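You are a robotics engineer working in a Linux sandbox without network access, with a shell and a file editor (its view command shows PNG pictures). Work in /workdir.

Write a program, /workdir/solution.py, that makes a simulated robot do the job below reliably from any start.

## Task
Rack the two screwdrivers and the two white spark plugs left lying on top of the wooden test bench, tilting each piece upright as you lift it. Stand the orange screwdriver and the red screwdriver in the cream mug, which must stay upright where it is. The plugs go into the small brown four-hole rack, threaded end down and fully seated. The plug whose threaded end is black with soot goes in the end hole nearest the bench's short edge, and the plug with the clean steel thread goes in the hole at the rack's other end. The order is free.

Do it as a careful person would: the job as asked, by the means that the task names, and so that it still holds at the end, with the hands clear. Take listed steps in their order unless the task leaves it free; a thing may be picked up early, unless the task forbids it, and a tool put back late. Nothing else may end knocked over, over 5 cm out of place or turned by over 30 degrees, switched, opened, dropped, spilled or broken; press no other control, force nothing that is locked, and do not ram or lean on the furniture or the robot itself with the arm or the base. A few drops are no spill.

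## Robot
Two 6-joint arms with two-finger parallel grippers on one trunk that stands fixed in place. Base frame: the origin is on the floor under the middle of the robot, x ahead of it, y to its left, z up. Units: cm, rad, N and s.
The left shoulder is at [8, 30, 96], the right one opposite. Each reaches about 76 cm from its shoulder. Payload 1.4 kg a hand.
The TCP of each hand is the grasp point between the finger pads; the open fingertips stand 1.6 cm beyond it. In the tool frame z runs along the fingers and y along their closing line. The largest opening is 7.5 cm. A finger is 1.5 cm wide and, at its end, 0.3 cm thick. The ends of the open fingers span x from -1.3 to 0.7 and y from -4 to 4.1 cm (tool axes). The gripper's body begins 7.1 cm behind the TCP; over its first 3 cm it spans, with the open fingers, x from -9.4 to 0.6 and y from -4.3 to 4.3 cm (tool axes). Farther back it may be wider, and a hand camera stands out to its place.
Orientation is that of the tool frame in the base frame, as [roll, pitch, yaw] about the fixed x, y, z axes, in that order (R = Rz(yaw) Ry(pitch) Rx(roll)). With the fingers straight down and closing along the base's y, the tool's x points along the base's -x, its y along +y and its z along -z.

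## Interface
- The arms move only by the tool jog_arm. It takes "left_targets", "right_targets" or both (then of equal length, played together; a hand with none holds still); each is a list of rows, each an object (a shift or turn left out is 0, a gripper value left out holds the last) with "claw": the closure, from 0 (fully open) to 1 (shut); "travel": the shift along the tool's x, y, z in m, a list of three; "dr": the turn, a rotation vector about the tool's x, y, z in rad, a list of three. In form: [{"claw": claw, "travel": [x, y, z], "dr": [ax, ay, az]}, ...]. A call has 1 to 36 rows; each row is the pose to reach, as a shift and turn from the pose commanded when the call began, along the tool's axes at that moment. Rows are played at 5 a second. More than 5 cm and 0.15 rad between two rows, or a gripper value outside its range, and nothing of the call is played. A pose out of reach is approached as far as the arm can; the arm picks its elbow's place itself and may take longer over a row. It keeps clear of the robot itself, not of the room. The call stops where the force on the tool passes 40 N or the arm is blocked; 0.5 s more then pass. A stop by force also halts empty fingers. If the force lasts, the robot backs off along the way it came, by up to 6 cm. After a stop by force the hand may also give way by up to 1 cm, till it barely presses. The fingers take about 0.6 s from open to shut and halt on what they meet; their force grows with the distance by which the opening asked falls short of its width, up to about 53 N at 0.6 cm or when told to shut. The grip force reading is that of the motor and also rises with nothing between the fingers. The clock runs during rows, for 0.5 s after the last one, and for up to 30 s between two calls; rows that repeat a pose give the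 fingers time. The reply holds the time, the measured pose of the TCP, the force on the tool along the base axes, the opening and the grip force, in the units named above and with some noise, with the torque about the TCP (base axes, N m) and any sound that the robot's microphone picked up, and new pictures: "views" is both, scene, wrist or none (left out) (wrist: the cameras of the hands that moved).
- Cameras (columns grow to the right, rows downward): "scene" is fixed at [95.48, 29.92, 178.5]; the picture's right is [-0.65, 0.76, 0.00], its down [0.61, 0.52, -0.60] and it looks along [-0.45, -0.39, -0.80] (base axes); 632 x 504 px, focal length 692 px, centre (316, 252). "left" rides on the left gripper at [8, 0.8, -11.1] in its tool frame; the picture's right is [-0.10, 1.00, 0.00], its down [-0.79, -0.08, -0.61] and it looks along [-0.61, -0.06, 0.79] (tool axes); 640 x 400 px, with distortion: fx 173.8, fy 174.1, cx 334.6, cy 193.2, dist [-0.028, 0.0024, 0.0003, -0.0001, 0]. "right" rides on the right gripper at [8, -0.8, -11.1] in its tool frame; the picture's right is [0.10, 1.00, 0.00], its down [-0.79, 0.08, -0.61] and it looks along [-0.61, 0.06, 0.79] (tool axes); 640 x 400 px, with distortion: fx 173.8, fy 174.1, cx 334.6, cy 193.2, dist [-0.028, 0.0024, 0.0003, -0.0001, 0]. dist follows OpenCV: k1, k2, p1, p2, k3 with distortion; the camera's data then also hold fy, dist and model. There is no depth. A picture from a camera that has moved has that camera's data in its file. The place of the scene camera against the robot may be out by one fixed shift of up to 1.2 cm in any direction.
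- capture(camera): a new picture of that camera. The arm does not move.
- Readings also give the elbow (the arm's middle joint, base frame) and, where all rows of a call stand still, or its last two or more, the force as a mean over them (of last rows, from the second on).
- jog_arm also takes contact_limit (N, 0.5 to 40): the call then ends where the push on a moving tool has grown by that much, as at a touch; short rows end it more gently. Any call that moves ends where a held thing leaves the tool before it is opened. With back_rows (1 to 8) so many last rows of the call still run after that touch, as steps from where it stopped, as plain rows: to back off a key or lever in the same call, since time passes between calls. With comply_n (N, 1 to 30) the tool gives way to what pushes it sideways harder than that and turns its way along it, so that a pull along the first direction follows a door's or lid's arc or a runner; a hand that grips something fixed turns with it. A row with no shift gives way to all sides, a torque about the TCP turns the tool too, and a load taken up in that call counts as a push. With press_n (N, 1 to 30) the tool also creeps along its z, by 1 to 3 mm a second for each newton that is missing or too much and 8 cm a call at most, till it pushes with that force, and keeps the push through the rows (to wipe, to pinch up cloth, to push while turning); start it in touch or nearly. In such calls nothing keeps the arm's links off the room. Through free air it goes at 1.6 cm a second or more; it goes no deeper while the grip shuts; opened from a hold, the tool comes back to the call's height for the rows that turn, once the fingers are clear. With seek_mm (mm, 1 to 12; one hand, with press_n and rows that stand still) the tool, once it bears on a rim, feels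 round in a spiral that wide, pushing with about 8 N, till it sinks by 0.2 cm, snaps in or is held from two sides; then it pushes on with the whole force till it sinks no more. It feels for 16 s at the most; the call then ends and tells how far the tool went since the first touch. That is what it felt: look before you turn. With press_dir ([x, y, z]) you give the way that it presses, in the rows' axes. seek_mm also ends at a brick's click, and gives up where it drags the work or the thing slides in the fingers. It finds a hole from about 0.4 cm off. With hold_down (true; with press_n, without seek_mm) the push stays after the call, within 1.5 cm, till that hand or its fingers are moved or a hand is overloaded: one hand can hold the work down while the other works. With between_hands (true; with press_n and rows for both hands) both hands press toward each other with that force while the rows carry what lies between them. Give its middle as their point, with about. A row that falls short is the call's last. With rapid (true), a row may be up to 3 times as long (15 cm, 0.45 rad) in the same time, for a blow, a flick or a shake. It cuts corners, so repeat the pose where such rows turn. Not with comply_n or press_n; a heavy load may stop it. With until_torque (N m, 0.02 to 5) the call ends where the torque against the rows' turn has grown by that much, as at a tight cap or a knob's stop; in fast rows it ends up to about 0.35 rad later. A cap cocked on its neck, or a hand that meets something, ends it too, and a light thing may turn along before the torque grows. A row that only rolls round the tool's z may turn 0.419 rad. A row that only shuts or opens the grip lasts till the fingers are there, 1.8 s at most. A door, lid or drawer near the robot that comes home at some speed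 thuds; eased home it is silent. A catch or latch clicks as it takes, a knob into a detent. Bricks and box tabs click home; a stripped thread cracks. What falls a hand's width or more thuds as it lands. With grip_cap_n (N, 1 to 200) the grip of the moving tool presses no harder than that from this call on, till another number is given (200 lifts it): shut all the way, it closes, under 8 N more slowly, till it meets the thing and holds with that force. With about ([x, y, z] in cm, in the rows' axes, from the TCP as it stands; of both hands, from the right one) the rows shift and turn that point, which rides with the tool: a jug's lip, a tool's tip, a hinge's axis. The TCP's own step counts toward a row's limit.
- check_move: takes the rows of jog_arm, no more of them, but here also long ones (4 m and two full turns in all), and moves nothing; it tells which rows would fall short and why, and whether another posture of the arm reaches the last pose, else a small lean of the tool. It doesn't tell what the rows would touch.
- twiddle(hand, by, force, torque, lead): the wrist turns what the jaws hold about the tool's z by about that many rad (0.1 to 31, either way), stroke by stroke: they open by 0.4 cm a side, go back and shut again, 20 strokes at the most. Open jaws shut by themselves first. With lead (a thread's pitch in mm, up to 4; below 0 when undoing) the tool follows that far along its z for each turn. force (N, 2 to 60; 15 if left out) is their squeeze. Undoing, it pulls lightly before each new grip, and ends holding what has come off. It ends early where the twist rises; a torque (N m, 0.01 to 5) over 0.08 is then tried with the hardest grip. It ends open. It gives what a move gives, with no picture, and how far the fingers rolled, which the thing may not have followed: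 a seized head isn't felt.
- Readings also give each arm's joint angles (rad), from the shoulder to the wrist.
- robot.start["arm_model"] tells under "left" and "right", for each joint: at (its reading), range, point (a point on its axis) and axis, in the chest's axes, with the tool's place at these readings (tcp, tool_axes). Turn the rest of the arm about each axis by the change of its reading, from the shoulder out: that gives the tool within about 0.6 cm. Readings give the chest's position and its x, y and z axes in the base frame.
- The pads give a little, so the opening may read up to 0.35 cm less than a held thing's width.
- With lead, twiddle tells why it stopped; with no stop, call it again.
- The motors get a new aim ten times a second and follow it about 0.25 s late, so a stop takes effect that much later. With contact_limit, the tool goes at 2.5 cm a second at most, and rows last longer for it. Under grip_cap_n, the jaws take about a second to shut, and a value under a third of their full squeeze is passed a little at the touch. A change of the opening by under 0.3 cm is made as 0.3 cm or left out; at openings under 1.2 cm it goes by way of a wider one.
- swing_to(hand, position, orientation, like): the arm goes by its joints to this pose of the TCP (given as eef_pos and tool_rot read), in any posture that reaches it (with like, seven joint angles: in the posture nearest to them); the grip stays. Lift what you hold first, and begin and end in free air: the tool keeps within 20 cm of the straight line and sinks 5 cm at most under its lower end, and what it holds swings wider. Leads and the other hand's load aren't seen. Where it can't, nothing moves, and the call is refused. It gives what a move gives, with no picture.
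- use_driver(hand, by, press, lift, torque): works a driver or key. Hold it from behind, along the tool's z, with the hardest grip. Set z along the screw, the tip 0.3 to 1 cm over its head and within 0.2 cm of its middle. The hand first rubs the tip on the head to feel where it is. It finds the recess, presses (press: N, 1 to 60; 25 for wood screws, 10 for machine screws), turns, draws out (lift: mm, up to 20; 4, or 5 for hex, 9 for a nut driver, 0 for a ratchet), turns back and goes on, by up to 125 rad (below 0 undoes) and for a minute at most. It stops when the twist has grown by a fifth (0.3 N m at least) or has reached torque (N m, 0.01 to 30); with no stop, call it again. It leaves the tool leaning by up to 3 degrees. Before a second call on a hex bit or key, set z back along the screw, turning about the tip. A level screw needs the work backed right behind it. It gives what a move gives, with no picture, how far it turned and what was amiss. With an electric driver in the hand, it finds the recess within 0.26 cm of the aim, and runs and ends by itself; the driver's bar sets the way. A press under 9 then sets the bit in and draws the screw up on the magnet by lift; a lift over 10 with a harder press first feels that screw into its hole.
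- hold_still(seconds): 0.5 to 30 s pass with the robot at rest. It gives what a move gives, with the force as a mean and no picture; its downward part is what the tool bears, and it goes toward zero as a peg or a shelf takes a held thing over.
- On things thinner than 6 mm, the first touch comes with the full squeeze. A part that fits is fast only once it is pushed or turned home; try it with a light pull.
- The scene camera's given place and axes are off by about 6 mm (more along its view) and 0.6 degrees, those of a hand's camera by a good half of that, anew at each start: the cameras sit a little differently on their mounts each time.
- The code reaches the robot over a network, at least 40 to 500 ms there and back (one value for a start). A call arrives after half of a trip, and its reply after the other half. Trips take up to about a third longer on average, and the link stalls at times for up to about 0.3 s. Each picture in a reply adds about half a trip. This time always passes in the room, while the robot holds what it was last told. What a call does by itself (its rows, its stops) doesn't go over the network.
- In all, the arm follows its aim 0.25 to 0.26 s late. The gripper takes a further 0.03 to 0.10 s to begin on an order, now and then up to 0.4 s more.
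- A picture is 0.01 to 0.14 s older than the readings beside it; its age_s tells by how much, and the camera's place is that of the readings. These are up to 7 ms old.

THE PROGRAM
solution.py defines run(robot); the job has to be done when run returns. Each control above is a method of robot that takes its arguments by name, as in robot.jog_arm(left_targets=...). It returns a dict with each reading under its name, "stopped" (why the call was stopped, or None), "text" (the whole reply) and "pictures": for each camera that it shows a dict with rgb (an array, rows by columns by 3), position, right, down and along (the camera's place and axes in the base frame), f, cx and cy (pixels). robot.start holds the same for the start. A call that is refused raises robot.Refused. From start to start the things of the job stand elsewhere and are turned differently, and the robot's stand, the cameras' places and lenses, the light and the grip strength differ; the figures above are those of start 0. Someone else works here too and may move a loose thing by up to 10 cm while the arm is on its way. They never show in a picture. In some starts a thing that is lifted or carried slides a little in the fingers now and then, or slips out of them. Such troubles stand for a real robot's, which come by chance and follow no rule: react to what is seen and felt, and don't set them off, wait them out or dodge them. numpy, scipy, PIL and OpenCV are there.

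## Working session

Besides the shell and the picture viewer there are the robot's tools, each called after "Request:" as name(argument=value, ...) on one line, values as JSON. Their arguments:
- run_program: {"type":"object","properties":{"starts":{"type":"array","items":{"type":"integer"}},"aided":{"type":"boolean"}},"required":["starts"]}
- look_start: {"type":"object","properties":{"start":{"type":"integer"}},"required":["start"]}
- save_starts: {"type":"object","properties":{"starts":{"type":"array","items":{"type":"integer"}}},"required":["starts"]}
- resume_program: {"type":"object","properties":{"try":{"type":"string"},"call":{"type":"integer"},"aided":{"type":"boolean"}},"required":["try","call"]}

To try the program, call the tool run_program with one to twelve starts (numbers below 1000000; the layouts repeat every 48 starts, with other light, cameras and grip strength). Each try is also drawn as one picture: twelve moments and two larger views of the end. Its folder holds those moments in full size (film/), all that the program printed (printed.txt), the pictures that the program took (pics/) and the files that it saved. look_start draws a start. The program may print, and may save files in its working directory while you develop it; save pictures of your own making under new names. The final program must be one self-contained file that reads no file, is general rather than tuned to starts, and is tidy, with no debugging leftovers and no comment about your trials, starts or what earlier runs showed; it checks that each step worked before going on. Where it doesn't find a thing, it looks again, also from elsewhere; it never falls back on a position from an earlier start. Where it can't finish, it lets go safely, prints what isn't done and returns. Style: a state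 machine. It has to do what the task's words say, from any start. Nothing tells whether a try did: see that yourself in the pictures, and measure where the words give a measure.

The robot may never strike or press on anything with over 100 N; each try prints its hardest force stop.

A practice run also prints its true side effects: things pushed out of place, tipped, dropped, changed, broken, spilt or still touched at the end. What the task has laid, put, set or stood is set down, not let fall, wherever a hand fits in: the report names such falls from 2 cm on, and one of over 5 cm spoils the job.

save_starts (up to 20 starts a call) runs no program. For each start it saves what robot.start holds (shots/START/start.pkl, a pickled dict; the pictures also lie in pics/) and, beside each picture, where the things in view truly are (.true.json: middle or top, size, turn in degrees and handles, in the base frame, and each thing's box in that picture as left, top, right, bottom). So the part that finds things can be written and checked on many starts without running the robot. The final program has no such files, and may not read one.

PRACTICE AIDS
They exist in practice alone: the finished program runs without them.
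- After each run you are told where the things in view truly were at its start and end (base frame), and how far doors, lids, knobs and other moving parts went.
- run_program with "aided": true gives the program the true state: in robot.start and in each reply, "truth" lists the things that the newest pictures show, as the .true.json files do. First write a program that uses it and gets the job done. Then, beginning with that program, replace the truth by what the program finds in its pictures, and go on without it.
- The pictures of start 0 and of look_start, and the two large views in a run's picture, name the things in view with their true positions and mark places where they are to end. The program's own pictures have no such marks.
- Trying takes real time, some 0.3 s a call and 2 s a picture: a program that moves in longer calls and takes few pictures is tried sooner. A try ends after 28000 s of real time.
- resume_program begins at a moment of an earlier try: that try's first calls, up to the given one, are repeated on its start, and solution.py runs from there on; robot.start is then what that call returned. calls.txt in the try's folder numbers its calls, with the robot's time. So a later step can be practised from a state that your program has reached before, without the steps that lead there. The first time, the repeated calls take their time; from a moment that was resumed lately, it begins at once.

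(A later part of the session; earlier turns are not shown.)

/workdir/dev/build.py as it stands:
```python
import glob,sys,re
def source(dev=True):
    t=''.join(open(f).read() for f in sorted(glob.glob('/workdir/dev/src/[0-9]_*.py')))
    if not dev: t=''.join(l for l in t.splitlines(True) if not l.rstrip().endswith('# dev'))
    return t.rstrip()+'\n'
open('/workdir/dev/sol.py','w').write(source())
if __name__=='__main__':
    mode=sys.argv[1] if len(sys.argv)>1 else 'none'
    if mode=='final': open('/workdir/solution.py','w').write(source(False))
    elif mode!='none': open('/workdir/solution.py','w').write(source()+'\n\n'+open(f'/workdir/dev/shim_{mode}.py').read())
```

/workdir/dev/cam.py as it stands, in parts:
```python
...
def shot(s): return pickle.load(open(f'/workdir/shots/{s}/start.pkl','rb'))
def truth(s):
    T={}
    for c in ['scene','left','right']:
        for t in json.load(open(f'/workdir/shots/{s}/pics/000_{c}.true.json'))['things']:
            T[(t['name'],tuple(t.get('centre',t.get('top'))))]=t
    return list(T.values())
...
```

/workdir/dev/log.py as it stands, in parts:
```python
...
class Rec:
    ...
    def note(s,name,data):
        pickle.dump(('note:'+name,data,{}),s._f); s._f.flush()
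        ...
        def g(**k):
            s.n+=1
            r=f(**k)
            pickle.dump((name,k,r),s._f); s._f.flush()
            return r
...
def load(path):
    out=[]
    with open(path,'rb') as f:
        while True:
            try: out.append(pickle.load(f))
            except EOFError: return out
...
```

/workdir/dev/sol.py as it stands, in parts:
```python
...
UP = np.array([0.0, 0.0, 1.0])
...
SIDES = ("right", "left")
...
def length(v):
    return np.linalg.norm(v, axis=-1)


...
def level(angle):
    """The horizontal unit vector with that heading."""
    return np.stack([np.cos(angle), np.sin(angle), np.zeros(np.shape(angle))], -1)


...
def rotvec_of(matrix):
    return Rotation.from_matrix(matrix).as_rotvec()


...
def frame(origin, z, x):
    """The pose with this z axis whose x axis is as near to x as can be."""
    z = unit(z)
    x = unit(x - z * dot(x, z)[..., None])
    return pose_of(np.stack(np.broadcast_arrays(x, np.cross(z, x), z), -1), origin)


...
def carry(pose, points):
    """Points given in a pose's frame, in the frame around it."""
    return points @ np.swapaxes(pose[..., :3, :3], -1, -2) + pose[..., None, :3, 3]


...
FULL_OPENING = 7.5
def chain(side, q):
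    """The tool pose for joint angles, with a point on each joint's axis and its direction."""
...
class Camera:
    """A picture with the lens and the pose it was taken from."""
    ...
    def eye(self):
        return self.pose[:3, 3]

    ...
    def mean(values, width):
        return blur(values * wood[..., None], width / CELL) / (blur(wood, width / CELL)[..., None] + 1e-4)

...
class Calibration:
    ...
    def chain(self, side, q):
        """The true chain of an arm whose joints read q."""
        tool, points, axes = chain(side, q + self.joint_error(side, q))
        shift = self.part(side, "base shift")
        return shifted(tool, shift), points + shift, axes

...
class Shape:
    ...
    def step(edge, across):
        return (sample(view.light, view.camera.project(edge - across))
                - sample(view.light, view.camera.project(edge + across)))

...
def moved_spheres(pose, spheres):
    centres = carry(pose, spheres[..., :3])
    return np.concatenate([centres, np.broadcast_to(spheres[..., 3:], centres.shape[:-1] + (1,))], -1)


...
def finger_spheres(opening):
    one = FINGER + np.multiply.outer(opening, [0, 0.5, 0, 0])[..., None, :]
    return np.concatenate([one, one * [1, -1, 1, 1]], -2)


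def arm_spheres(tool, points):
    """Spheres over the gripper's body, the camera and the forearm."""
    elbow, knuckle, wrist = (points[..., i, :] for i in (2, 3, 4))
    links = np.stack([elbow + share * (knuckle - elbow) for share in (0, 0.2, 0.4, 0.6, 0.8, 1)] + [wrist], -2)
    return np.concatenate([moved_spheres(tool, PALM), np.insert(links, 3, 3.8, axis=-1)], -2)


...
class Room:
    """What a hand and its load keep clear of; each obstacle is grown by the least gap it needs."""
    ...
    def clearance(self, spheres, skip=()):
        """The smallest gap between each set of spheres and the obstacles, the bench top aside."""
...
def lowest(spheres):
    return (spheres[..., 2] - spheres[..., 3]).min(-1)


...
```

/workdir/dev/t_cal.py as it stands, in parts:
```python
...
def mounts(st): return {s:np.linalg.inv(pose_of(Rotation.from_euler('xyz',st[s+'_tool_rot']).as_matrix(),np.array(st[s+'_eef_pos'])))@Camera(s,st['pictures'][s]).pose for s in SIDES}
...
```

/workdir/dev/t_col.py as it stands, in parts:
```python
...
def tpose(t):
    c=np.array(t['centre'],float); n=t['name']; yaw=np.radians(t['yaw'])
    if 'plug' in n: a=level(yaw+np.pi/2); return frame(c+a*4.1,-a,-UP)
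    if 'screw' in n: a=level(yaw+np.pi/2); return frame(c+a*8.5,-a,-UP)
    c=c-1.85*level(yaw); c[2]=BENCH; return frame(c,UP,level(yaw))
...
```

View /workdir/start0/pics/000_scene.png

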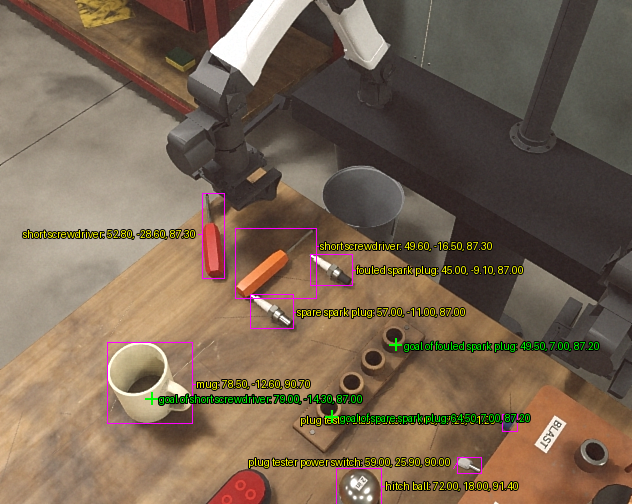

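```bash
cd /workdir/dev; cat log.py; cat t_cal.py; cat t_plan.py; cat cam.py; cat mont.py; cat t_col.py; cat ../solution.py; ls ../runs ../runs/005_start3; cat ../runs/004_start0/calls.txt | head -40
```

```text
import pickle, numpy as np
class Rec:
    """records every call and reply"""
    def __init__(s,robot):
        s._r=robot; s.start=robot.start; s.Refused=robot.Refused; s._f=open('log.pkl','wb'); s.n=0
        pickle.dump(('start',{},robot.start),s._f); s._f.flush()
    def note(s,name,data):
        pickle.dump(('note:'+name,data,{}),s._f); s._f.flush()
    def __getattr__(s,name):
        f=getattr(s._r,name)
        def g(**k):
            s.n+=1
            r=f(**k)
            pickle.dump((name,k,r),s._f); s._f.flush()
            return r
        return g
def load(path):
    out=[]
    with open(path,'rb') as f:
        while True:
            try: out.append(pickle.load(f))
            except EOFError: return out
def frames(path):
    """(index, side, picture, last reading)"""
    L=load(path+'/log.pkl'); out=[]; last=L[0][2]
    for i,(n,k,r) in enumerate(L):
        if 'time' in r: last=r
        for c,p in r.get('pictures',{}).items(): out.append((i,c,p,last))
    return out
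import build,sys,time
from sol import *
from log import load,frames
np.set_printoptions(suppress=True,linewidth=200,precision=2)
def mounts(st): return {s:np.linalg.inv(pose_of(Rotation.from_euler('xyz',st[s+'_tool_rot']).as_matrix(),np.array(st[s+'_eef_pos'])))@Camera(s,st['pictures'][s]).pose for s in SIDES}
def calibrate(run,verbose=False):
    F=frames('../runs/'+run); st=load('../runs/'+run+'/log.pkl')[0][2]
    sc=[f for f in F if f[1]=='scene'][1]
    C=Calibration(Camera('scene',sc[2]),mounts(st)); W=[f for f in F if f[1]!='scene' and f[0]>sc[0]]
    for s in SIDES: C.see_fingers([Camera(s,f[2]) for f in W if f[1]==s][:4])
    R=[f for f in W if f[1]=='right'];Lf=[f for f in W if f[1]=='left']
    order=R[:16:4]+Lf[:16:4]; order+=[f for f in W if not any(f is g for g in order)]
    inn=[];cams=[]
    for k,(i,s,p,l) in enumerate(order):
        q=np.delete(l[s+'_joint angles'],2); t=time.time(); ok=C.see_bench(Camera(s,p),q)
        cams.append(Camera(s,p).at(C.camera_pose(s,q)[0]))
        if verbose: print(i,s,ok,np.array(C.map.last),np.degrees(C.innovation[:3]),C.innovation[3:],round(time.time()-t,2))
        if ok and k>=8: inn.append(C.innovation)
        if k in(7,len(order)-1): print('  scene',np.degrees(C.state[:3]),C.state[3:6],'sd',np.sqrt(np.diag(C.covariance))[:6]*([57.3]*3+[1]*3),C.part('right','base shift'),C.part('left','base shift'))
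    inn=np.array(inn); print(run,len(inn),'of',len(order)-8,'rms',np.degrees(np.sqrt((inn[:,:3]**2).mean(0))),np.sqrt((inn[:,3:]**2).mean(0)))
    return C,cams,Camera('scene',sc[2]).at(C.scene_pose())
if __name__=='__main__':
    import pickle
    out={}
    for run in ['004_start0','004_start3','004_start17','004_start26']:
        C,cams,sc=calibrate(run,run=='004_start3' and len(sys.argv)>1); out[run]=[(c.name,c.pose,c.rgb.astype(np.uint8),c.focal,c.centre,c.distortion) for c in [sc]+cams]
    pickle.dump(out,open('cams.pkl','wb'))
import build,time,sys
from sol import *
from cam import truth,shot
from t_col import tpose
from t_cal import mounts
np.set_printoptions(suppress=True,linewidth=200,precision=2)
st=shot(0); C=Calibration(Camera('scene',st['pictures']['scene']),mounts(st))
for s in SIDES: C.state[C.index[s,'offset'][3]]=0.04
def dry(s,bias):
    T=truth(s); g=lambda n:[t for t in T if t['name']==n]
    f=g('fouled spark plug')[0]; rack=frame(np.array(f['centre'])*[1,1,0]+[4.5,16.1,SLEEVE_TOP],UP,level(0.))
    m=g('mug')[0]; rim=tpose(m)[:3,3]+MUG_HEIGHT*UP; hd=np.radians(m['yaw'])
    P=[Piece('sd%d'%i,SCREWDRIVER,DRIVERS[i],None,tpose(t)) for i,t in enumerate(g('short screwdriver'))]+[Piece('clean',SPARK_PLUG,PLUG,3,tpose(g('spare spark plug')[0])),Piece('soot',SPARK_PLUG,PLUG,0,tpose(f))]
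    out=[];t0=time.time(); worst=0
    for step in range(10):
        todo=[p for p in P if not p.placed]
        if not todo: break
        pl=Planner(C,Room(rack,rim,hd,P),rim); opts=[]
        for p in todo:
            gr=pl.grasp(p)
            if gr: opts.append((gr.cost+bias[p.name[:2]],p,gr))
            if gr and gr.cost<16 and p.name!='sd0': break
        if not opts: out.append('STUCK '+str([p.name for p in todo])); break
        _,p,gr=min(opts,key=lambda o:o[0]); sd=pl.final_setdown(p,gr.side,gr.on_piece)
        if not sd.cost<25:
            sd=pl.relay_setdown(p,gr.side,gr.on_piece,pl.relays(p,pl.final_grips(p)))
            mid=carry(sd.pose,p.kind.middle*UP[None])[0]; p.pose=lying(p.kind,mid,heading(-sd.pose[:3,2]))
        else:
            p.placed=True; p.pose=sd.pose
            if p.hole is None:
                h=level(heading(sd.pose[:3,2])); p.pose=frame(rim-8.5*UP-1.0*h,UP*8.5+h*2.9,h)
        z=gr.on_piece[:3,2]
        out.append('%s%s%s a%d b%d %.0f/%.0f'%(p.name,'!' if p.placed else '>',gr.side[0].upper(),np.degrees(np.arcsin(-z[2])),np.degrees(heading(z)),gr.cost,sd.cost))
    print(s,' | '.join(out),'%.0fs'%(time.time()-t0),flush=True)
for s in map(int,sys.argv[1:]): dry(s,{'sd':0,'cl':15,'so':30})
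import numpy as np, cv2, json, pickle
from kin import *
class Cam:
    def __init__(s,p):
        s.rgb=p.get('rgb'); s.pos=np.array(p['position'],float)
        R=np.array([p['right'],p['down'],p['along']],float).T
        u,_,vt=np.linalg.svd(R); s.R=u@vt
        s.fx=p['f']; s.fy=p.get('fy',p['f']); s.cx=p['cx']; s.cy=p['cy']
        s.k=np.array(p.get('dist',np.zeros(5)),float)
    def moved(s,w,t):
        import copy; c=copy.copy(s); c.R=Rot.from_rotvec(w).as_matrix()@s.R; c.pos=s.pos+t; return c
    def proj(s,P):
        Q=(np.asarray(P,float)-s.pos)@s.R
        z=np.maximum(Q[...,2],1e-3); x=np.clip(Q[...,0]/z,-4,4); y=np.clip(Q[...,1]/z,-4,4)
        r2=x*x+y*y; k1,k2,p1,p2,k3=s.k; g=1+r2*(k1+r2*(k2+r2*k3))
        return np.stack([s.fx*(x*g+2*p1*x*y+p2*(r2+2*x*x))+s.cx,s.fy*(y*g+p1*(r2+2*y*y)+2*p2*x*y)+s.cy],-1)
    def ray(s,uv):
        uv=np.asarray(uv,float); xd=(uv[...,0]-s.cx)/s.fx; yd=(uv[...,1]-s.cy)/s.fy; x,y=xd,yd
        k1,k2,p1,p2,k3=s.k
        for _ in range(8):
            r2=x*x+y*y; g=1+r2*(k1+r2*(k2+r2*k3))
            x,y=(xd-2*p1*x*y-p2*(r2+2*x*x))/g,(yd-p1*(r2+2*y*y)-2*p2*x*y)/g
        return np.stack([x,y,np.ones_like(x)],-1)@s.R.T
    def onz(s,uv,z):
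        d=s.ray(uv); return s.pos+d*((z-s.pos[2])/d[...,2])[...,None]
    def ortho(s,x0,x1,y0,y1,z,res):
        X,Y=np.meshgrid(np.arange(x0,x1,res),np.arange(y0,y1,res),indexing='ij')
        uv=s.proj(np.stack([X,Y,np.full_like(X,z)],-1)).astype(np.float32)
        return cv2.remap(s.rgb,uv[...,0],uv[...,1],cv2.INTER_LINEAR)
def shot(s): return pickle.load(open(f'/workdir/shots/{s}/start.pkl','rb'))
def truth(s):
    T={}
    for c in ['scene','left','right']:
        for t in json.load(open(f'/workdir/shots/{s}/pics/000_{c}.true.json'))['things']:
            T[(t['name'],tuple(t.get('centre',t.get('top'))))]=t
    return list(T.values())
def bgr(i): return np.ascontiguousarray(i[...,::-1])
import sys, cv2, numpy as np
def mont(files, out, cols=3, scale=1.0, labels=None):
    ims=[cv2.imread(f) if isinstance(f,str) else f for f in files]
    ims=[cv2.resize(i,None,fx=scale,fy=scale,interpolation=cv2.INTER_AREA if scale<1 else cv2.INTER_CUBIC) for i in ims]
    h=max(i.shape[0] for i in ims); w=max(i.shape[1] for i in ims)
    rows=(len(ims)+cols-1)//cols
    M=np.zeros((rows*h,cols*w,3),np.uint8)
    for k,i in enumerate(ims):
        i=i.copy()
        lab=labels[k] if labels else (files[k][-28:] if isinstance(files[k],str) else str(k))
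        cv2.putText(i,lab,(3,13),0,0.45,(0,255,255),1)
        M[k//cols*h:k//cols*h+i.shape[0],k%cols*w:k%cols*w+i.shape[1]]=i
    cv2.imwrite(out,M)
if __name__=='__main__':
    mont(sys.argv[4:],sys.argv[1],int(sys.argv[2]),float(sys.argv[3]))
import build,pickle
from sol import *
from cam import truth,bgr,shot; from mont import mont
from geo import mk,D
np.set_printoptions(suppress=True,linewidth=200,precision=2)
def tpose(t):
    c=np.array(t['centre'],float); n=t['name']; yaw=np.radians(t['yaw'])
    if 'plug' in n: a=level(yaw+np.pi/2); return frame(c+a*4.1,-a,-UP)
    if 'screw' in n: a=level(yaw+np.pi/2); return frame(c+a*8.5,-a,-UP)
    c=c-1.85*level(yaw); c[2]=BENCH; return frame(c,UP,level(yaw))
def draw(view,shape,pose,size=150):
    P,N=shape.outline(pose[None],view.camera.eye); px=view.camera.project(P[0]); lo=px.min(0)-8; k=size/(px.max(0)+8-lo).max()
    U,V=np.meshgrid(np.arange(size),np.arange(size)); im=bgr(np.clip(cv2.remap(view.camera.rgb,(np.dstack([U,V])/k+lo).astype(np.float32),None,cv2.INTER_CUBIC),0,255).astype(np.uint8))
    for p in (px-lo)*k: cv2.circle(im,tuple(np.round(p).astype(int)),1,(0,255,0),-1)
    return im
if __name__=='__main__':
  st={}; ims=[];lab=[]
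  for s in range(36):
    c=Camera('scene',shot(s)['pictures']['scene']); w=wood_colour([c]); v=View(c,w)
    for t in truth(s):
        n=t['name']
        if n not in('fouled spark plug','spare spark plug','short screwdriver','mug'): continue
        p=tpose(t)
        if 'plug' in n: sh=PLUG; f,q=fit(sh,[v],p,5,(0,1,1,.05,0),(.8,.4,0))
        elif n=='mug': sh=MUG; f,q=fit(sh,[v],p,0,(1,1,0,0,0),(.8,.4,0))
        else:
            (f,q),k=max(((fit(DRIVERS[k],[v],p,12,(0,1,1,.05,0),(.8,.4,0)),k) for k in DRIVERS),key=lambda x:x[0][1]); sh=DRIVERS[k]; n=['red','orange'][k]
        st.setdefault(n+' q',[]).append([q,length(f[:3,3]-p[:3,3])])
        if s%6==1 or q<.3: ims.append(draw(v,sh,f)); lab.append('%d %.2f'%(s,q))
        for i,(lo,hi,r0,r1,look,_) in enumerate(sh.parts):
            S,T=combinations(np.linspace(lo+.3,hi-.3,6),np.linspace(-.6,.6,5)*min(r0,r1)); ce=f[:3,3]+S[:,None]*f[:3,2]; P=ce+T[:,None]*unit(np.cross(f[:3,2],c.eye-ce))
            L=sample(v.logs,c.project(P)); wa=L[:,0]-L[:,1]; ye=L[:,1]-L[:,2]
            st.setdefault(n+str(i),[]).append(np.median(np.c_[wa,ye,-(wa+ye)/np.log((w[0]+8)/(w[2]+8)),L[:,0],L[:,2]],0))
    st.setdefault('wood',[]).append(np.r_[-np.diff(np.log(w+8)),w])
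  for k,a in sorted(st.items()): print(k,*np.percentile(a,[0,10,50,90,100],axis=0).T)
  mont(ims,'m1.png',10,1.2,lab)
import sys, os
sys.path.insert(0,'/workdir/dev')
from kin import *
from log import Rec
def run(robot):
    rb=Rec(robot); side='right'
    up=[dict(travel=[0.01*i,0,-0.03*i]) for i in range(1,5)]
    rb.jog_arm(right_targets=up)
    qc=np.array([0.2,0.6,1.1,0.3,1.5,0.1]); p,R,_=fk(side,qc)
    rb.swing_to(hand=side,position=list(map(float,p)),orientation=list(map(float,to_rpy(R))))
    def go(q,n=1,hold=0):
        nonlocal qc
        p0,R0,_=fk(side,qc); rows=[]
        for t in list(np.arange(1,n+1)/n)+[1]*hold:
            p,R,_=fk(side,qc+(q-qc)*t)
            rows.append(dict(travel=list(R0.T@(p-p0)/100),dr=list(Rot.from_matrix(R0.T@R).as_rotvec())))
        r=rb.jog_arm(right_targets=rows); qc=q; rb.note('q',q)
    for st,n in [(0.003,14),(-0.003,16),(0.008,8),(-0.008,8)]:
        for i in range(n): go(qc+st)
    for i in range(3): go(qc,hold=3)
    for i in range(4): go(qc+0.06*(-1)**i,n=3); go(qc,hold=2)
    for i in range(4): go(qc+0.06*(-1)**i,n=10); go(qc,hold=2)
    for c in (0.5,0.7,0.85,1.0,0.6,0.0):
        r=rb.jog_arm(right_targets=[dict(claw=c)],views='wrist'); print(c,r['right_grip_width'],r['right_grip_force'],r['time'])
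../runs:
003_start0
004_start0
004_start17
004_start26
004_start3
005_start26
005_start3

../runs/005_start3:
calls.txt
film
film.png
log.pkl
pics
printed.txt
solution.py
1 1.4 s jog_arm
2 2.5 s swing_to
3 3.6 s swing_to
4 3.8 s capture
5 5.2 s swing_to
6 6.3 s hold_still
7 6.5 s capture
8 7.7 s swing_to
9 8.8 s hold_still
10 8.9 s capture
11 10.2 s swing_to
12 11.4 s hold_still
13 11.5 s capture
14 12.7 s swing_to
15 13.8 s swing_to
16 14.9 s hold_still
17 15.0 s capture
18 16.2 s swing_to
19 17.4 s hold_still
20 17.5 s capture
21 18.8 s swing_to
22 19.9 s hold_still
23 20.0 s capture
24 21.2 s swing_to
25 22.4 s swing_to
26 23.5 s hold_still
27 23.6 s capture
28 24.8 s swing_to
29 25.9 s hold_still
30 26.0 s capture
31 27.1 s swing_to
32 28.2 s hold_still
33 28.3 s capture
34 29.6 s swing_to
35 30.7 s hold_still
36 30.8 s capture
37 32.0 s swing_to
38 33.1 s hold_still
39 33.2 s capture
40 34.7 s swing_to
```

```bash
cd /workdir/dev; cat > /tmp/f.py <<'E'
import sys; sys.path.insert(0,'/workdir/dev')
import numpy as np
from log import load
np.set_printoptions(suppress=True,linewidth=200,precision=1)
L=load('../runs/005_start3/log.pkl')
last=None;k=0
for n,a,r in L:
    if n=='note:q':
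        q=np.delete(last['right_joint angles'],2); k+=1
        if k<16 or k>28: print(k,(a-[0.2,0.6,1.1,0.3,1.5,0.1])[0]*1000//1,(a-q)*1000,np.array(last['right_force']),last['time'])
    else: last=r
print(L[3][2]['text']); print(L[3][2].keys())
print([ (r['right_grip_width'],r['right_grip_force']) for n,a,r in L[-6:]])
print({k:(v if k!='rgb' else v.shape) for k,v in L[-1][2]['pictures']['right'].items()})
E
python /tmp/f.py; cat ../runs/005_start3/printed.txt | tail -20
```

```text
1 3.0 [ 2. 11.  0.  3. -1.  4.] [4.5 0.6 2.7] 4.1
2 6.0 [ 2. 13.  3.  2.  2.  5.] [-1.6 -0.3  0.6] 5.2
3 9.0 [ 3. 14. -3.  5.  5.  4.] [ 1.6 -1.4  1.9] 6.3
4 12.0 [ 4. 15. -7. 10.  8.  4.] [-6.8 -2.1 -1.2] 7.5
5 15.0 [ 2. 15. -4.  4.  2.  2.] [-3.1 -1.7 -0.5] 8.6
6 18.0 [ 5. 14. -1.  7.  5.  5.] [-2.1 -1.1  1.2] 9.7
7 21.0 [ 5. 12. -1.  2.  8.  6.] [-3.  -0.8 -0.1] 10.8
8 24.0 [ 2. 15. -2.  6.  2.  5.] [ 1.7 -0.2  1. ] 11.8
9 27.0 [ 4. 16. -6.  9.  5.  7.] [-5.3 -2.   0.4] 13.1
10 30.0 [ 1.  9.  1. -2.  1.  3.] [-6.4 -2.8 -1.1] 14.2
11 33.0 [ 3. 10.  4.  0.  4.  6.] [-2.2 -0.8  0.3] 15.3
12 36.0 [ 4.  9. -0.  4.  7.  5.] [-4.3 -2.1 -0.5] 16.4
13 39.0 [ 2. 14. -6.  9.  1.  5.] [3.7 0.7 2.6] 17.5
14 42.0 [ 3. 14. -3.  7.  3.  9.] [ 0.7 -0.1  3. ] 18.6
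15 39.0 [ 0.  7.  1. -3.  1.  6.] [-9.4 -2.4 -2.7] 19.7
29 -4.0 [ -4. -17.  -3.  -8.  -4.  -2.] [8.4 2.4 1.1] 35.4
30 -7.0 [ -3. -17.  -4.  -6.  -5.  -4.] [3.  0.7 0. ] 36.5
31 2.0 [ 1. -9. -1.  5.  1.  3.] [8.  1.4 3.6] 37.5
32 10.0 [ 4. -1.  0. -2.  2.  5.] [-10.5  -1.9  -4.3] 38.7
33 18.0 [ 5.  5.  6. -1.  7.  8.] [-0.7 -0.2  1.5] 39.8
34 26.0 [ 3. 13.  0.  7.  6.  7.] [4.7 0.2 3. ] 40.9
35 34.0 [ 4. 13.  5.  2.  7.  5.] [-3.2 -0.3  0.1] 42.0
36 42.0 [ 1. 12.  4.  7.  3.  8.] [-2.2 -1.2  2.3] 43.1
37 50.0 [ 4. 16. -4. 13.  7.  3.] [1.9 0.1 2.8] 44.3
38 58.0 [ 3. 14. -4.  9.  3.  4.] [-5.1 -2.8 -2.6] 45.5
39 50.0 [-1.  8. -2. -1. -5. -4.] [5.7 1.7 3. ] 46.8
40 42.0 [-4. -2. -6. -2. -4. -5.] [-10.8  -1.6  -3.4] 47.9
41 34.0 [-2. -8. -2. -8. -2. -4.] [ 0.5  0.1 -0.5] 49.0
42 26.0 [ -4. -16.   0.  -7.  -5.  -5.] [4.6 2.  0.1] 50.1
43 18.0 [ -5. -19.   3. -12.  -7.  -2.] [ 9.3  2.1 -0.2] 51.2
44 10.0 [ -3. -18.   0.  -9.  -5.  -2.] [ 0.5  0.5 -2. ] 52.4
45 2.0 [ -4. -19.  -6.  -7.  -2.  -4.] [-3.6 -0.5 -2.9] 53.5
46 -7.0 [ -3. -17.  -2.  -6.  -3.  -4.] [ 4.1  1.5 -0.9] 54.5
47 -7.0 [ -3. -17.  -2.  -6.  -5.  -4.] [ 2.9  0.9 -0.4] 56.3
48 -7.0 [ -3. -17.  -2.  -6.  -5.  -4.] [ 1.8  0.7 -0.7] 58.0
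49 -7.0 [ -3. -17.  -2.  -6.  -5.  -4.] [ 2.   1.3 -1.6] 59.7
50 53.0 [ 3. 13.  2.  3.  2.  6.] [-10.2  -3.2  -3.1] 61.2
51 53.0 [ 3. 13.  2.  0.  2.  6.] [-5.  -1.8 -0.9] 62.7
52 -7.0 [ -3. -20.   1. -15.  -7.  -7.] [-1.3 -0.5 -2.6] 64.2
53 -7.0 [ -3. -20.   1. -15.  -7.  -7.] [ 1.1  0.  -2.4] 65.6
54 53.0 [ 3. 17.  2. 14.  8.  4.] [1.7 0.8 3.1] 67.2
55 53.0 [ 3. 17. -1. 14.  8.  4.] [ 0.  -1.   0.9] 68.7
56 -7.0 [ -1. -17. -14.  -4.  -5.  -4.] [-6.6 -0.7 -3.7] 70.2
57 -7.0 [ -3. -15. -14.  -3.  -5.  -4.] [ 1.2  0.6 -1.7] 71.7
58 53.0 [ 1. 10.  4.  1.  1.  6.] [-9.8 -3.8 -1.9] 74.6
59 53.0 [ 1. 10.  4.  1.  2.  6.] [-4.4 -1.9 -0.6] 76.1
60 -7.0 [ -3. -20.   1. -13.  -7.  -4.] [8.9 2.  0.4] 79.1
61 -7.0 [ -3. -20.   1. -13.  -5.  -4.] [ 3.4  0.7 -0.7] 80.8
62 53.0 [ 4. 13.  0. 10.  6.  7.] [5.7 0.7 2.9] 83.7
63 53.0 [ 4. 13. -1.  8.  6.  7.] [0.8 0.  1.5] 85.2
64 -7.0 [ -3. -20.  -4.  -8.  -3.  -5.] [5.9 1.6 0.9] 88.1
65 -7.0 [ -3. -20.  -4.  -8.  -3.  -5.] [ 2.7  0.7 -0.8] 89.6
time: 4.1
left_eef_pos: [39.92, 29.93, 88.62]
left_tool_rot: [-3.133, 0.009, 3.138]
left_force: [-0.7, 0.4, 0.3]
left_wrist_torque: [0.01, 0.05, 0.02]
left_grip_width: 7.5
left_grip_force: 0.1
left_joint angles: [-0.002, 0.466, 0.0, 1.623, 1.044, 1.562, -0.005]
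left_elbow: [19.91, 30.0, 119.59]
right_eef_pos: [66.28, -16.21, 107.02]
right_tool_rot: [2.864, 1.129, 3.11]
right_force: [4.5, 0.6, 2.7]
right_wrist_torque: [-0.06, 0.06, -0.01]
right_grip_width: 7.5
right_grip_force: 0.0
right_joint angles: [0.201, 0.592, 0.0, 1.103, 0.3, 1.504, 0.099]
right_elbow: [22.39, -26.69, 117.91]
right joints allow a turn about the tool's z of: [1.92, -2.094]
chest position: [-0.01, 0.0, 96.0]
chest axes: [[1.0, 0.0, 0.0], [0.0, 1.0, 0.0], [0.0, 0.0, 1.0]]
dict_keys(['stopped', 'text', 'time', 'left_eef_pos', 'left_tool_rot', 'left_force', 'left_wrist_torque', 'left_grip_width', 'left_grip_force', 'left_joint angles', 'left_elbow', 'right_eef_pos', 'right_tool_rot', 'right_force', 'right_wrist_torque', 'right_grip_width', 'right_grip_force', 'right_joint angles', 'right_elbow', "right joints allow a turn about the tool's z of", 'chest position', 'chest axes', 'pictures'])
[(3.8, 0.2), (2.3, 0.1), (1.1, 0.1), (0.0, 39.4), (3.0, 0.2), (7.45, 0.0)]
{'position': array([ 53.6, -19.6, 103.6]), 'right': array([-0.3,  1. ,  0. ]), 'down': array([-0.2, -0.1,  1. ]), 'along': array([0.9, 0.2, 0.2]), 'f': 173.8, 'cx': 334.6, 'cy': 193.2, 'fy': 174.1, 'dist': array([-0.,  0.,  0., -0.,  0.]), 'model': 'radial', 'age_s': 0.037, 'rgb': (400, 640, 3)}
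0.5 3.8 0.2 90.9
0.7 2.3 0.1 92.4
0.85 1.1 0.1 93.9
1.0 0.0 39.4 95.4
0.6 3.0 0.2 96.9
0.0 7.45 0.0 98.8
```

```bash
cd /workdir/dev; cat ../runs/004_start0/solution.py | head -60; python - <<'E'
from cam import truth
for t in truth(0): print(t)
E
```

```text
import sys, os
sys.path.insert(0,'/workdir/dev')
from kin import *
from log import Rec
DOWN=np.diag([-1.,1,-1])
HAND=np.array([[x,y,z] for x,yy,z in [(-1.3,4.1,1.6),(.7,4.1,1.6),(-9.4,6.5,-6.3),(.7,6.5,-6.3),(10.5,2,-11),(10.5,2,-13.5),(-14,3,-14),(-14,3,-20)] for y in (-yy,yy)])
def run(robot):
    rb=Rec(robot)
    T={t['name']:t for t in robot.start['truth']}
    H=np.array(T['first plug rack hole']['top']); mug=np.array(T['mug']['centre'])
    rng=np.random.default_rng(int(robot.start['pictures']['scene']['position'][0]*100))
    def clear(p,R,m=3):
        P=p+HAND@R.T; P=np.vstack([P,(P[:,None]+P[None]).reshape(-1,3)/2])
        h=np.full(len(P),88.6)
        h[(abs(P[:,1]-H[1])<5)&(P[:,0]>H[0]-5)]=89.6
        h[np.linalg.norm(P[:,:2]-mug[:2],axis=1)<10]=96
        h[np.linalg.norm(P[:,:2]-H[:2]-[22.5,11],axis=1)<7]=97
        h[(P[:,1]>H[1]+15)&(P[:,0]>H[0]-9)]=108
        return (P[:,2]-h).min()>m
    def sw(side,p,R):
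        return rb.swing_to(hand=side,position=list(map(float,p)),orientation=list(map(float,to_rpy(R))))
    up=[dict(travel=[0.01*i,0,-0.03*i]) for i in range(1,5)]
    rb.jog_arm(left_targets=up,right_targets=up)
    park={s:fk(s,[-0.45,-0.3,1.8,1.2,1.571,0])[:2] for s in ('left','right')}
    for s in park: sw(s,*park[s])
    rb.capture(camera='scene')
    for side in ('right','left'):
        q0=ik(side,*park[side])[0][0]; n=0
        while n<22:
            kind=n%3
            if kind==0:
                p=np.array([rng.uniform(42,58),H[1]+rng.uniform(-35,-8),rng.uniform(93,98)])
                R=rz(rng.uniform(-3.2,3.2))@ry(rng.uniform(-.5,.5))@rx(rng.uniform(-.3,.3))@DOWN
            elif kind==1:
                p=H+[15*rng.integers(2),0,rng.uniform(9.5,13)]
                R=rz(rng.uniform(-1,1))@ry(-rng.uniform(.95,1.15))@DOWN
            else:
                p=mug+[rng.uniform(-6,0),rng.uniform(-4,4),rng.uniform(14,20)]
                if rng.random()<0.02: p=np.array([rng.uniform(55,68),H[1]-rng.uniform(5,20),105])
                R=rz(rng.uniform(-1,1))@ry(-rng.uniform(1.2,1.75))@DOWN
            q,lim,reach=ik(side,p,R)
            if lim[0]<0.05 or reach[0]<0.3 or not clear(p,R): 
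                if rng.random()<0.0005: n+=1
                continue
            q=q[0]
            ok=all(clear(*fk(side,q0+(q-q0)*t)[:2],m=2) for t in np.linspace(0,1,20))
            if not ok:
                hi=(q0+q)/2; hi[1]-=0.5
                if not all(clear(*fk(side,a+(hi-a)*t)[:2],m=2) for t in np.linspace(0,1,20) for a in (q0,q)): continue
                sw(side,*fk(side,hi)[:2])
            r=sw(side,p,R); r=rb.hold_still(seconds=0.5); rb.capture(camera=side); q0=q; n+=1
            print(side,n,p.round(1),q.round(2),(np.delete(r[side+'_joint angles'],2)-q).round(3))
        hi=q0.copy(); hi[1]-=0.5; sw(side,*fk(side,hi)[:2]); sw(side,*park[side])
    rb.capture(camera='scene')
{'name': 'spare spark plug', 'centre': [57.0, -11.0, 87.0], 'size': [2.4, 2.0, 8.2], 'yaw': 1.0, 'tilt': 90, 'foot_top_z': [86.0, 88.0], 'box': [437, 270, 481, 287]}
{'name': 'fourth plug rack hole', 'top': [64.5, 7.0, 87.2], 'size': [2.5, 2.5], 'yaw': 0.0}
{'name': 'short screwdriver', 'centre': [49.6, -16.5, 87.3], 'size': [3.0, 17.0, 2.6], 'yaw': 88.0, 'tilt': 0, 'foot_top_z': [86.0, 88.6], 'box': [443, 186, 484, 251]}
{'name': 'mug', 'centre': [78.5, -12.6, 90.7], 'size': [11.6, 7.8, 9.5], 'yaw': 107.0, 'tilt': 0, 'foot_top_z': [86.0, 95.5], 'handles': [[77.0, -7.4, 91.5]], 'box': [383, 328, 442, 388]}
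{'name': 'short screwdriver', 'centre': [52.8, -28.6, 87.3], 'size': [3.0, 17.0, 2.6], 'yaw': 140.0, 'tilt': 0, 'foot_top_z': [86.0, 88.6], 'box': [283, 234, 378, 278]}
{'name': 'fouled spark plug', 'centre': [45.0, -9.1, 87.0], 'size': [2.4, 2.0, 8.2], 'yaw': 0.0, 'tilt': 90, 'foot_top_z': [86.0, 88.0], 'box': [481, 212, 554, 233]}
{'name': 'first plug rack hole', 'top': [49.5, 7.0, 87.2], 'size': [2.5, 2.5], 'yaw': 0.0}
{'name': 'plug tester blast button', 'centre': [51.0, 27.2, 91.2], 'handles': [[51.0, 26.6, 91.2]], 'moves': 'slides', 'axis': [0.0, 1.0, 0.0], 'now': -0.0, 'shut_open': [0.0, 0.5]}
{'name': 'plug tester power switch', 'centre': [59.0, 25.9, 90.0], 'handles': [[59.0, 25.5, 89.8]], 'moves': 'turns', 'axis': [-1.0, 0.0, 0.0], 'pivot': [59.0, 28.0, 91.0], 'now': -0.0, 'shut_open': [0.0, 50.0], 'box': [646, 289, 670, 302]}
{'name': 'plug tester spark button', 'centre': [67.0, 27.2, 91.2], 'handles': [[67.0, 26.6, 91.2]], 'moves': 'slides', 'axis': [0.0, 1.0, 0.0], 'now': -0.0, 'shut_open': [0.0, 0.5], 'box': [614, 313, 640, 331]}
{'name': 'hitch ball', 'centre': [72.0, 18.0, 91.4], 'size': [5.6, 5.6, 10.8], 'yaw': 0.0, 'tilt': 0, 'foot_top_z': [86.0, 96.8], 'box': [532, 300, 609, 377]}
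```

```bash
cd /workdir/dev; cat > /tmp/s.py <<'E'
import sys; sys.path.insert(0,'/workdir/dev')
import build
from sol import *
from cam import truth,shot
from t_col import tpose
from t_cal import mounts
np.set_printoptions(suppress=True,linewidth=200,precision=1)
R=[];M=[];P=[]
for s in range(36):
    T=truth(s); g=lambda n:[t for t in T if t['name']==n]
    f=g('fouled spark plug')[0]; R.append(np.array(f['centre'])+[4.5,16.1,0]); M.append(tpose(g('mug')[0])[:3,3]); P+=[t['centre'] for t in g('short screwdriver')]
print('rack',np.min(R,0),np.max(R,0),'mug',np.min(M,0),np.max(M,0),'sd',np.min(P,0),np.max(P,0))
print([ (s,[t['top'][:2] for t in truth(s) if t['name']=='first plug rack hole'],[t['yaw'] for t in truth(s) if t['name']=='first plug rack hole']) for s in range(0,36,3)])
mt=mounts(shot(0))
park=np.array([-0.45,-0.3,1.8,1.2,1.571,0])
for side in SIDES:
  last=park
  for q in [park,[0.55,0.1,1.3,1.25,1.571,0],[0.6,0.25,1.2,1.3,1.571,1.5],[0.6,0.25,1.2,1.3,1.571,-1.5],[0.6,0.2,1.7,0.3,1.571,0],[0.6,0.2,1.5,0.9,1.1,0.6],[0.6,0.2,1.5,0.9,2.0,-0.6],park]:
    q=np.array(q); t,p,_=chain(side,q); c=t@mt[side]; hit=c[:3,3]+c[:3,2]*(86-c[2,3])/c[2,2]
    path=np.linspace(last,q,20); tt,pp,_=chain(side,path); sp=np.concatenate([arm_spheres(tt,pp),moved_spheres(tt,finger_spheres(7.5))],1)
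    print(side,q,t[:3,3],'cam',c[:3,3],'looks',hit,'low',lowest(sp)[[0,5,10,15,19]]); last=q
E
python /tmp/s.py
```

```text
rack [49.5 -3.  87. ] [54.5 17.  87. ] mug [ 66.3 -24.6  86. ] [82.1  7.7 86. ] sd [ 46.6 -39.5  87.3] [65.  -4.4 87.3]
[(0, [[49.5, 7.0]], [0.0]), (3, [[49.5, 17.0]], [0.0]), (6, [[49.5, 17.0]], [0.0]), (9, [[49.5, 17.0]], [0.0]), (12, [[49.5, 17.0]], [0.0]), (15, [[49.5, 17.0]], [0.0]), (18, [[49.5, 12.0]], [0.0]), (21, [[49.5, 12.0]], [0.0]), (24, [[49.5, 12.0]], [0.0]), (27, [[49.5, 12.0]], [0.0]), (30, [[54.5, 17.0]], [0.0]), (33, [[49.5, 17.0]], [0.0])]
right [-0.5 -0.3  1.8  1.2  1.6  0. ] [ 28.1 -40.7 105.3] cam [ 16.9 -36.2 111.9] looks [ 64. -55.  86.] low [103.7 103.7 103.7 103.7 103.7]
right [0.6 0.1 1.3 1.2 1.6 0. ] [ 36.  -11.6 109.1] cam [ 26.  -18.7 115. ] looks [78.7 18.7 86. ] low [103.7 105.1 106.2 107.  107.4]
right [0.6 0.2 1.2 1.3 1.6 1.5] [ 37.4  -3.2 108.1] cam [ 28.4   0.2 117.8] looks [ 59.2 -12.3  86. ] low [107.4 106.3 105.6 105.2 105.1]
right [ 0.6  0.2  1.2  1.3  1.6 -1.5] [ 42.3 -10.5 108.2] cam [ 43.6 -19.4 118.5] looks [38.7  9.9 86. ] low [105.1 104.4 104.8 104.4 105.1]
right [0.6 0.2 1.7 0.3 1.6 0. ] [ 46.6  -2.2 101.9] cam [ 35.8 -10.6 102. ] looks [-433.6 -376.1   86. ] low [105.1 102.8 101.  100.2  99.5]
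right [0.6 0.2 1.5 0.9 1.1 0.6] [ 33.6   0.7 104.7] cam [ 24.5  -7.4 111. ] looks [63.2 25.7 86. ] low [ 99.5  99.5  99.3  99.8 101. ]
right [ 0.6  0.2  1.5  0.9  2.  -0.6] [ 44.4 -14.8 104.4] cam [ 35.  -21.5 111.7] looks [69.3  3.8 86. ] low [101.   99.6 100.1  99.7 100.7]
right [-0.5 -0.3  1.8  1.2  1.6  0. ] [ 28.1 -40.7 105.3] cam [ 16.9 -36.2 111.9] looks [ 64. -55.  86.] low [100.7 101.5 102.3 103.1 103.7]
left [-0.5 -0.3  1.8  1.2  1.6  0. ] [ 28.1  40.7 105.3] cam [ 16.9  36.1 111.9] looks [63.9 55.2 86. ] low [103.7 103.7 103.7 103.7 103.7]
left [0.6 0.1 1.3 1.2 1.6 0. ] [ 36.   11.6 109.1] cam [ 25.9  18.7 115.1] looks [ 78.7 -18.5  86. ] low [103.7 105.1 106.2 107.  107.4]
left [0.6 0.2 1.2 1.3 1.6 1.5] [ 37.4   3.2 108.1] cam [ 28.4  -0.3 117.9] looks [59.1 12.4 86. ] low [107.4 106.3 105.6 105.2 105.1]
left [ 0.6  0.2  1.2  1.3  1.6 -1.5] [ 42.3  10.5 108.2] cam [ 43.5  19.4 118.5] looks [ 38.8 -10.   86. ] low [105.1 104.4 104.8 104.4 105.1]
left [0.6 0.2 1.7 0.3 1.6 0. ] [ 46.6   2.2 101.9] cam [ 35.7  10.6 102. ] looks [-440.1  378.1   86. ] low [105.1 102.8 101.  100.2  99.5]
left [0.6 0.2 1.5 0.9 1.1 0.6] [ 33.6  -0.7 104.7] cam [ 24.5   7.4 111.1] looks [ 63.  -25.5  86. ] low [ 99.5  99.5  99.3  99.8 101. ]
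left [ 0.6  0.2  1.5  0.9  2.  -0.6] [ 44.4  14.8 104.4] cam [ 34.9  21.5 111.7] looks [69.4 -3.8 86. ] low [101.   99.6 100.1  99.7 100.7]
left [-0.5 -0.3  1.8  1.2  1.6  0. ] [ 28.1  40.7 105.3] cam [ 16.9  36.1 111.9] looks [63.9 55.2 86. ] low [100.7 101.5 102.3 103.1 103.7]
```

```bash
cd /workdir/dev; cat > src/5_arm.py <<'E'

# ----------------------------------------------------------------------------------------------
# Moving an arm
# ----------------------------------------------------------------------------------------------

PARKED = np.array([-0.45, -0.3, 1.8, 1.2, np.pi / 2, 0.0])
# How far the command has to lead each joint's reading against friction: moving down, moving up.
FRICTION_LEAD = np.array([[-0.003, -0.017, -0.002, -0.006, -0.005, -0.005], [0.003, 0.013, 0.002, 0.006, 0.004, 0.005]])
ROWS_PER_CALL, TURN_PER_ROW = 24, 0.12


class Stopped(Exception):
    """A move ended before it was through."""


class Arm:
    """One arm: its readings, what it was last told, and moves that allow for the joints' friction."""

    def __init__(self, robot, side):
        self.robot, self.side = robot, side
        self.read(robot.start)
        self.aim, self.lead, self.opening = self.q, FRICTION_LEAD, FULL_OPENING

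    def read(self, reply):
        self.q = np.delete(np.array(reply[self.side + "_joint angles"], float), 2)
        self.width = reply[self.side + "_grip_width"]

    def jog(self, rows, **options):
        reply = self.robot.jog_arm(**{self.side + "_targets": rows}, **options)
        self.read(reply)
        if reply["stopped"] or any("out of reach" in key for key in reply):
            self.aim = self.q + self.lead.mean(0)
            raise Stopped(reply["stopped"] or "out of reach")
        return reply

    def pictures(self, views):
        """Pictures with the arm at rest."""
        reply = self.jog([{"travel": [0.0, 0.0, 0.0]}], views=views)
        return [Camera(name, picture) for name, picture in reply["pictures"].items()]

    def set_opening(self, *openings):
        self.opening = openings[-1]
        self.jog([{"claw": float(1 - opening / FULL_OPENING)} for opening in openings + 2 * openings[-1:]])

    def swing(self, q):
        """Go straight to a posture through free air, which also makes the command known again."""
        tool = chain(self.side, q)[0]
        self.read(self.robot.swing_to(
            hand=self.side, position=tool[:3, 3].tolist(), like=np.insert(q, 2, 0.0).tolist(),
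            orientation=Rotation.from_matrix(tool[:3, :3]).as_euler("xyz").tolist()))
        self.aim, self.lead = q, FRICTION_LEAD

    def between(self, start, end, pace):
        """Joint angles for the rows from one command to another, with pace cm a row at most."""
        tools = chain(self.side, np.linspace(start, end, 11))[0]
        travel = length(np.diff(tools[:, :3, 3], axis=0)).max()
        turn = length(rotvec_of(tools[1:, :3, :3] @ np.swapaxes(tools[:-1, :3, :3], 1, 2))).max()
        return list(np.linspace(start, end, 1 + int(np.ceil(10 * max(travel / pace, turn / TURN_PER_ROW) - 0.05)))[1:])

    def follow(self, corners, pace=4.0, free=True):
        """Take the readings through these joint angles; in free air, learn the friction from it."""
        aims, q = [self.aim], self.q
        drive = np.zeros(6)
        for corner in corners:
            if np.abs(corner - q).max() > 1e-4:
                drive = np.clip((corner - q) / 0.003, -1, 1)
                lead = self.lead.mean(0) + drive * (self.lead[1] - self.lead[0]) / 2
                for aim in (q + lead, corner + lead):
                    aims += self.between(aims[-1], aim, max(pace, 2.0) if aim is not corner else pace)
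                q = corner
        for first in range(1, len(aims), ROWS_PER_CALL):
            batch = np.array(aims[first:first + ROWS_PER_CALL])
            steps = np.linalg.inv(chain(self.side, self.aim)[0]) @ chain(self.side, batch)[0]
            rows = [{"travel": (step[:3, 3] / 100).tolist(), "dr": rotvec_of(step[:3, :3]).tolist()} for step in steps]
            self.jog(rows + rows[-1:])
            self.aim = batch[-1]
        if free:
            driven = np.array([drive == -1, drive == 1])
            self.lead = np.clip(self.lead + 0.5 * driven * (self.aim - self.q - self.lead),
                                FRICTION_LEAD - 0.015, FRICTION_LEAD + 0.015)

    def settle(self, q, point, tolerance):
        """Correct the arm until a point in the tool frame is where these readings would put it."""
        for _ in range(3):
            here, there = carry(chain(self.side, np.array([self.q, q]))[0], point[None])[:, 0]
            note("settle", there - here)  # dev
            if length(there - here) < tolerance:
                return
            self.follow([q], 1.0)
E
python - <<'E'
import re
p='/workdir/dev/src/5_arm.py'; t=open(p).read()
t=t.replace("""                for aim in (q + lead, corner + lead):
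                    aims += self.between(aims[-1], aim, max(pace, 2.0) if aim is not corner else pace)
""","""                aims += self.between(aims[-1], q + lead, 4.0)
                aims += self.between(aims[-1], corner + lead, pace)
""")
open(p,'w').write(t)
E
cat > /tmp/s.py <<'E'
import sys; sys.path.insert(0,'/workdir/dev')
import build
from sol import *
from cam import truth,shot
from t_cal import mounts
np.set_printoptions(suppress=True,linewidth=200,precision=1)
mt=mounts(shot(0))
TOUR=np.array([[0.05,0.1,1.3,1.35,1.571,0],[0.1,0.45,0.85,1.35,1.571,1.5],[0.0,0.45,0.85,1.35,1.571,-1.5],[0.1,0.3,1.3,0.6,1.571,0],[0,0.3,1.1,1.2,1.2,0.5],[0.2,0.3,1.1,1.2,2.0,-0.5],[0.05,0.1,1.3,1.35,1.571,0]])
for side in SIDES:
  last=PARKED
  for q in list(TOUR+np.eye(6)[0]*{'right':0.35,'left':0.62}[side])+[PARKED]:
    q=np.array(q); t,p,_=chain(side,q); c=t@mt[side]; hit=c[:3,3]+c[:3,2]*(86-c[2,3])/c[2,2]
    path=np.linspace(last,q,20); tt,pp,_=chain(side,path); sp=np.concatenate([arm_spheres(tt,pp),moved_spheres(tt,finger_spheres(7.5))],1)
    gap=min(Room(frame(np.array([49.5,y,89.6]),UP,level(0.)),None,0,[]).clearance(sp).min() for y in(-3,2,7,12,17))
    print(side,q,t[:3,3],'cam',c[:3,3],'looks',hit,'low',lowest(sp)[[0,5,10,15,19]],gap); last=q
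E
python /tmp/s.py
```

```text
right [0.4 0.1 1.3 1.4 1.6 0. ] [ 36.3 -17.2 108.4] cam [ 25.9 -22.5 115.6] looks [71.8  0.9 86. ] low [103.7 104.9 105.8 106.5 106.8] 4.0
right [0.4 0.5 0.8 1.4 1.6 1.5] [ 46.   -5.8 110.8] cam [ 36.8  -1.5 119.9] looks [ 72.4 -19.3  86. ] low [106.8 106.7 106.8 107.1 107.5] 4.0
right [ 0.3  0.5  0.8  1.4  1.6 -1.5] [ 51.2 -18.2 110.8] cam [ 49.3 -27.4 120.6] looks [55.5  6.8 86. ] low [107.5 106.5 107.1 106.6 107.5] 4.0
right [0.4 0.3 1.3 0.6 1.6 0. ] [ 52.2  -7.7 108.8] cam [ 40.3 -14.4 108.8] looks [-701.8 -431.    86. ] low [107.5 106.5 106.  106.4 106.3] 4.0
right [0.3 0.3 1.1 1.2 1.2 0.5] [ 41.8  -8.4 110.3] cam [ 30.7 -13.7 116.3] looks [91.3 13.6 86. ] low [106.3 106.4 106.  106.2 106.8] 4.0
right [ 0.6  0.3  1.1  1.2  2.  -0.5] [ 45.4 -16.2 110.8] cam [ 35.  -22.  117.6] looks [84.8  7.4 86. ] low [106.8 106.2 106.6 106.3 107.1] 4.0
right [0.4 0.1 1.3 1.4 1.6 0. ] [ 36.3 -17.2 108.4] cam [ 25.9 -22.5 115.6] looks [71.8  0.9 86. ] low [107.1 106.6 106.3 106.5 106.8] 4.0
right [-0.5 -0.3  1.8  1.2  1.6  0. ] [ 28.1 -40.7 105.3] cam [ 16.9 -36.2 111.9] looks [ 64. -55.  86.] low [106.8 106.4 105.7 104.7 103.7] 4.0
left [0.7 0.1 1.3 1.4 1.6 0. ] [ 31.8   9.6 108.4] cam [ 23.1  17.4 115.6] looks [ 61.2 -17.1  86. ] low [103.7 104.9 105.8 106.5 106.8] 4.0
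left [0.7 0.5 0.8 1.4 1.6 1.5] [ 38.1  -4.  110.8] cam [ 28.1  -5.8 119.9] looks [67.  2. 86.] low [106.8 106.7 106.8 107.1 107.5] 4.0
left [ 0.6  0.5  0.8  1.4  1.6 -1.5] [ 46.4   6.5 110.8] cam [ 47.   16.  120.6] looks [ 44.  -18.7  86. ] low [107.5 106.5 107.1 106.6 107.5] 4.0
left [0.7 0.3 1.3 0.6 1.6 0. ] [ 44.6  -3.8 108.8] cam [ 34.8   5.8 108.8] looks [-578.2  609.3   86. ] low [107.5 106.5 106.  106.4 106.3] 4.0
left [0.6 0.3 1.1 1.2 1.2 0.5] [ 34.7  -0.3 110.3] cam [ 25.4   7.6 116.4] looks [ 76.5 -34.4  86. ] low [106.3 106.4 106.  106.2 106.8] 4.0
left [ 0.8  0.3  1.1  1.2  2.  -0.5] [ 40.3   6.2 110.8] cam [ 31.8  14.6 117.5] looks [ 72.2 -27.1  86. ] low [106.8 106.2 106.6 106.3 107.1] 4.0
left [0.7 0.1 1.3 1.4 1.6 0. ] [ 31.8   9.6 108.4] cam [ 23.1  17.4 115.6] looks [ 61.2 -17.1  86. ] low [107.1 106.6 106.3 106.5 106.8] 4.0
left [-0.5 -0.3  1.8  1.2  1.6  0. ] [ 28.1  40.7 105.3] cam [ 16.9  36.1 111.9] looks [63.9 55.1 86. ] low [106.8 106.4 105.7 104.7 103.7] 4.0
```

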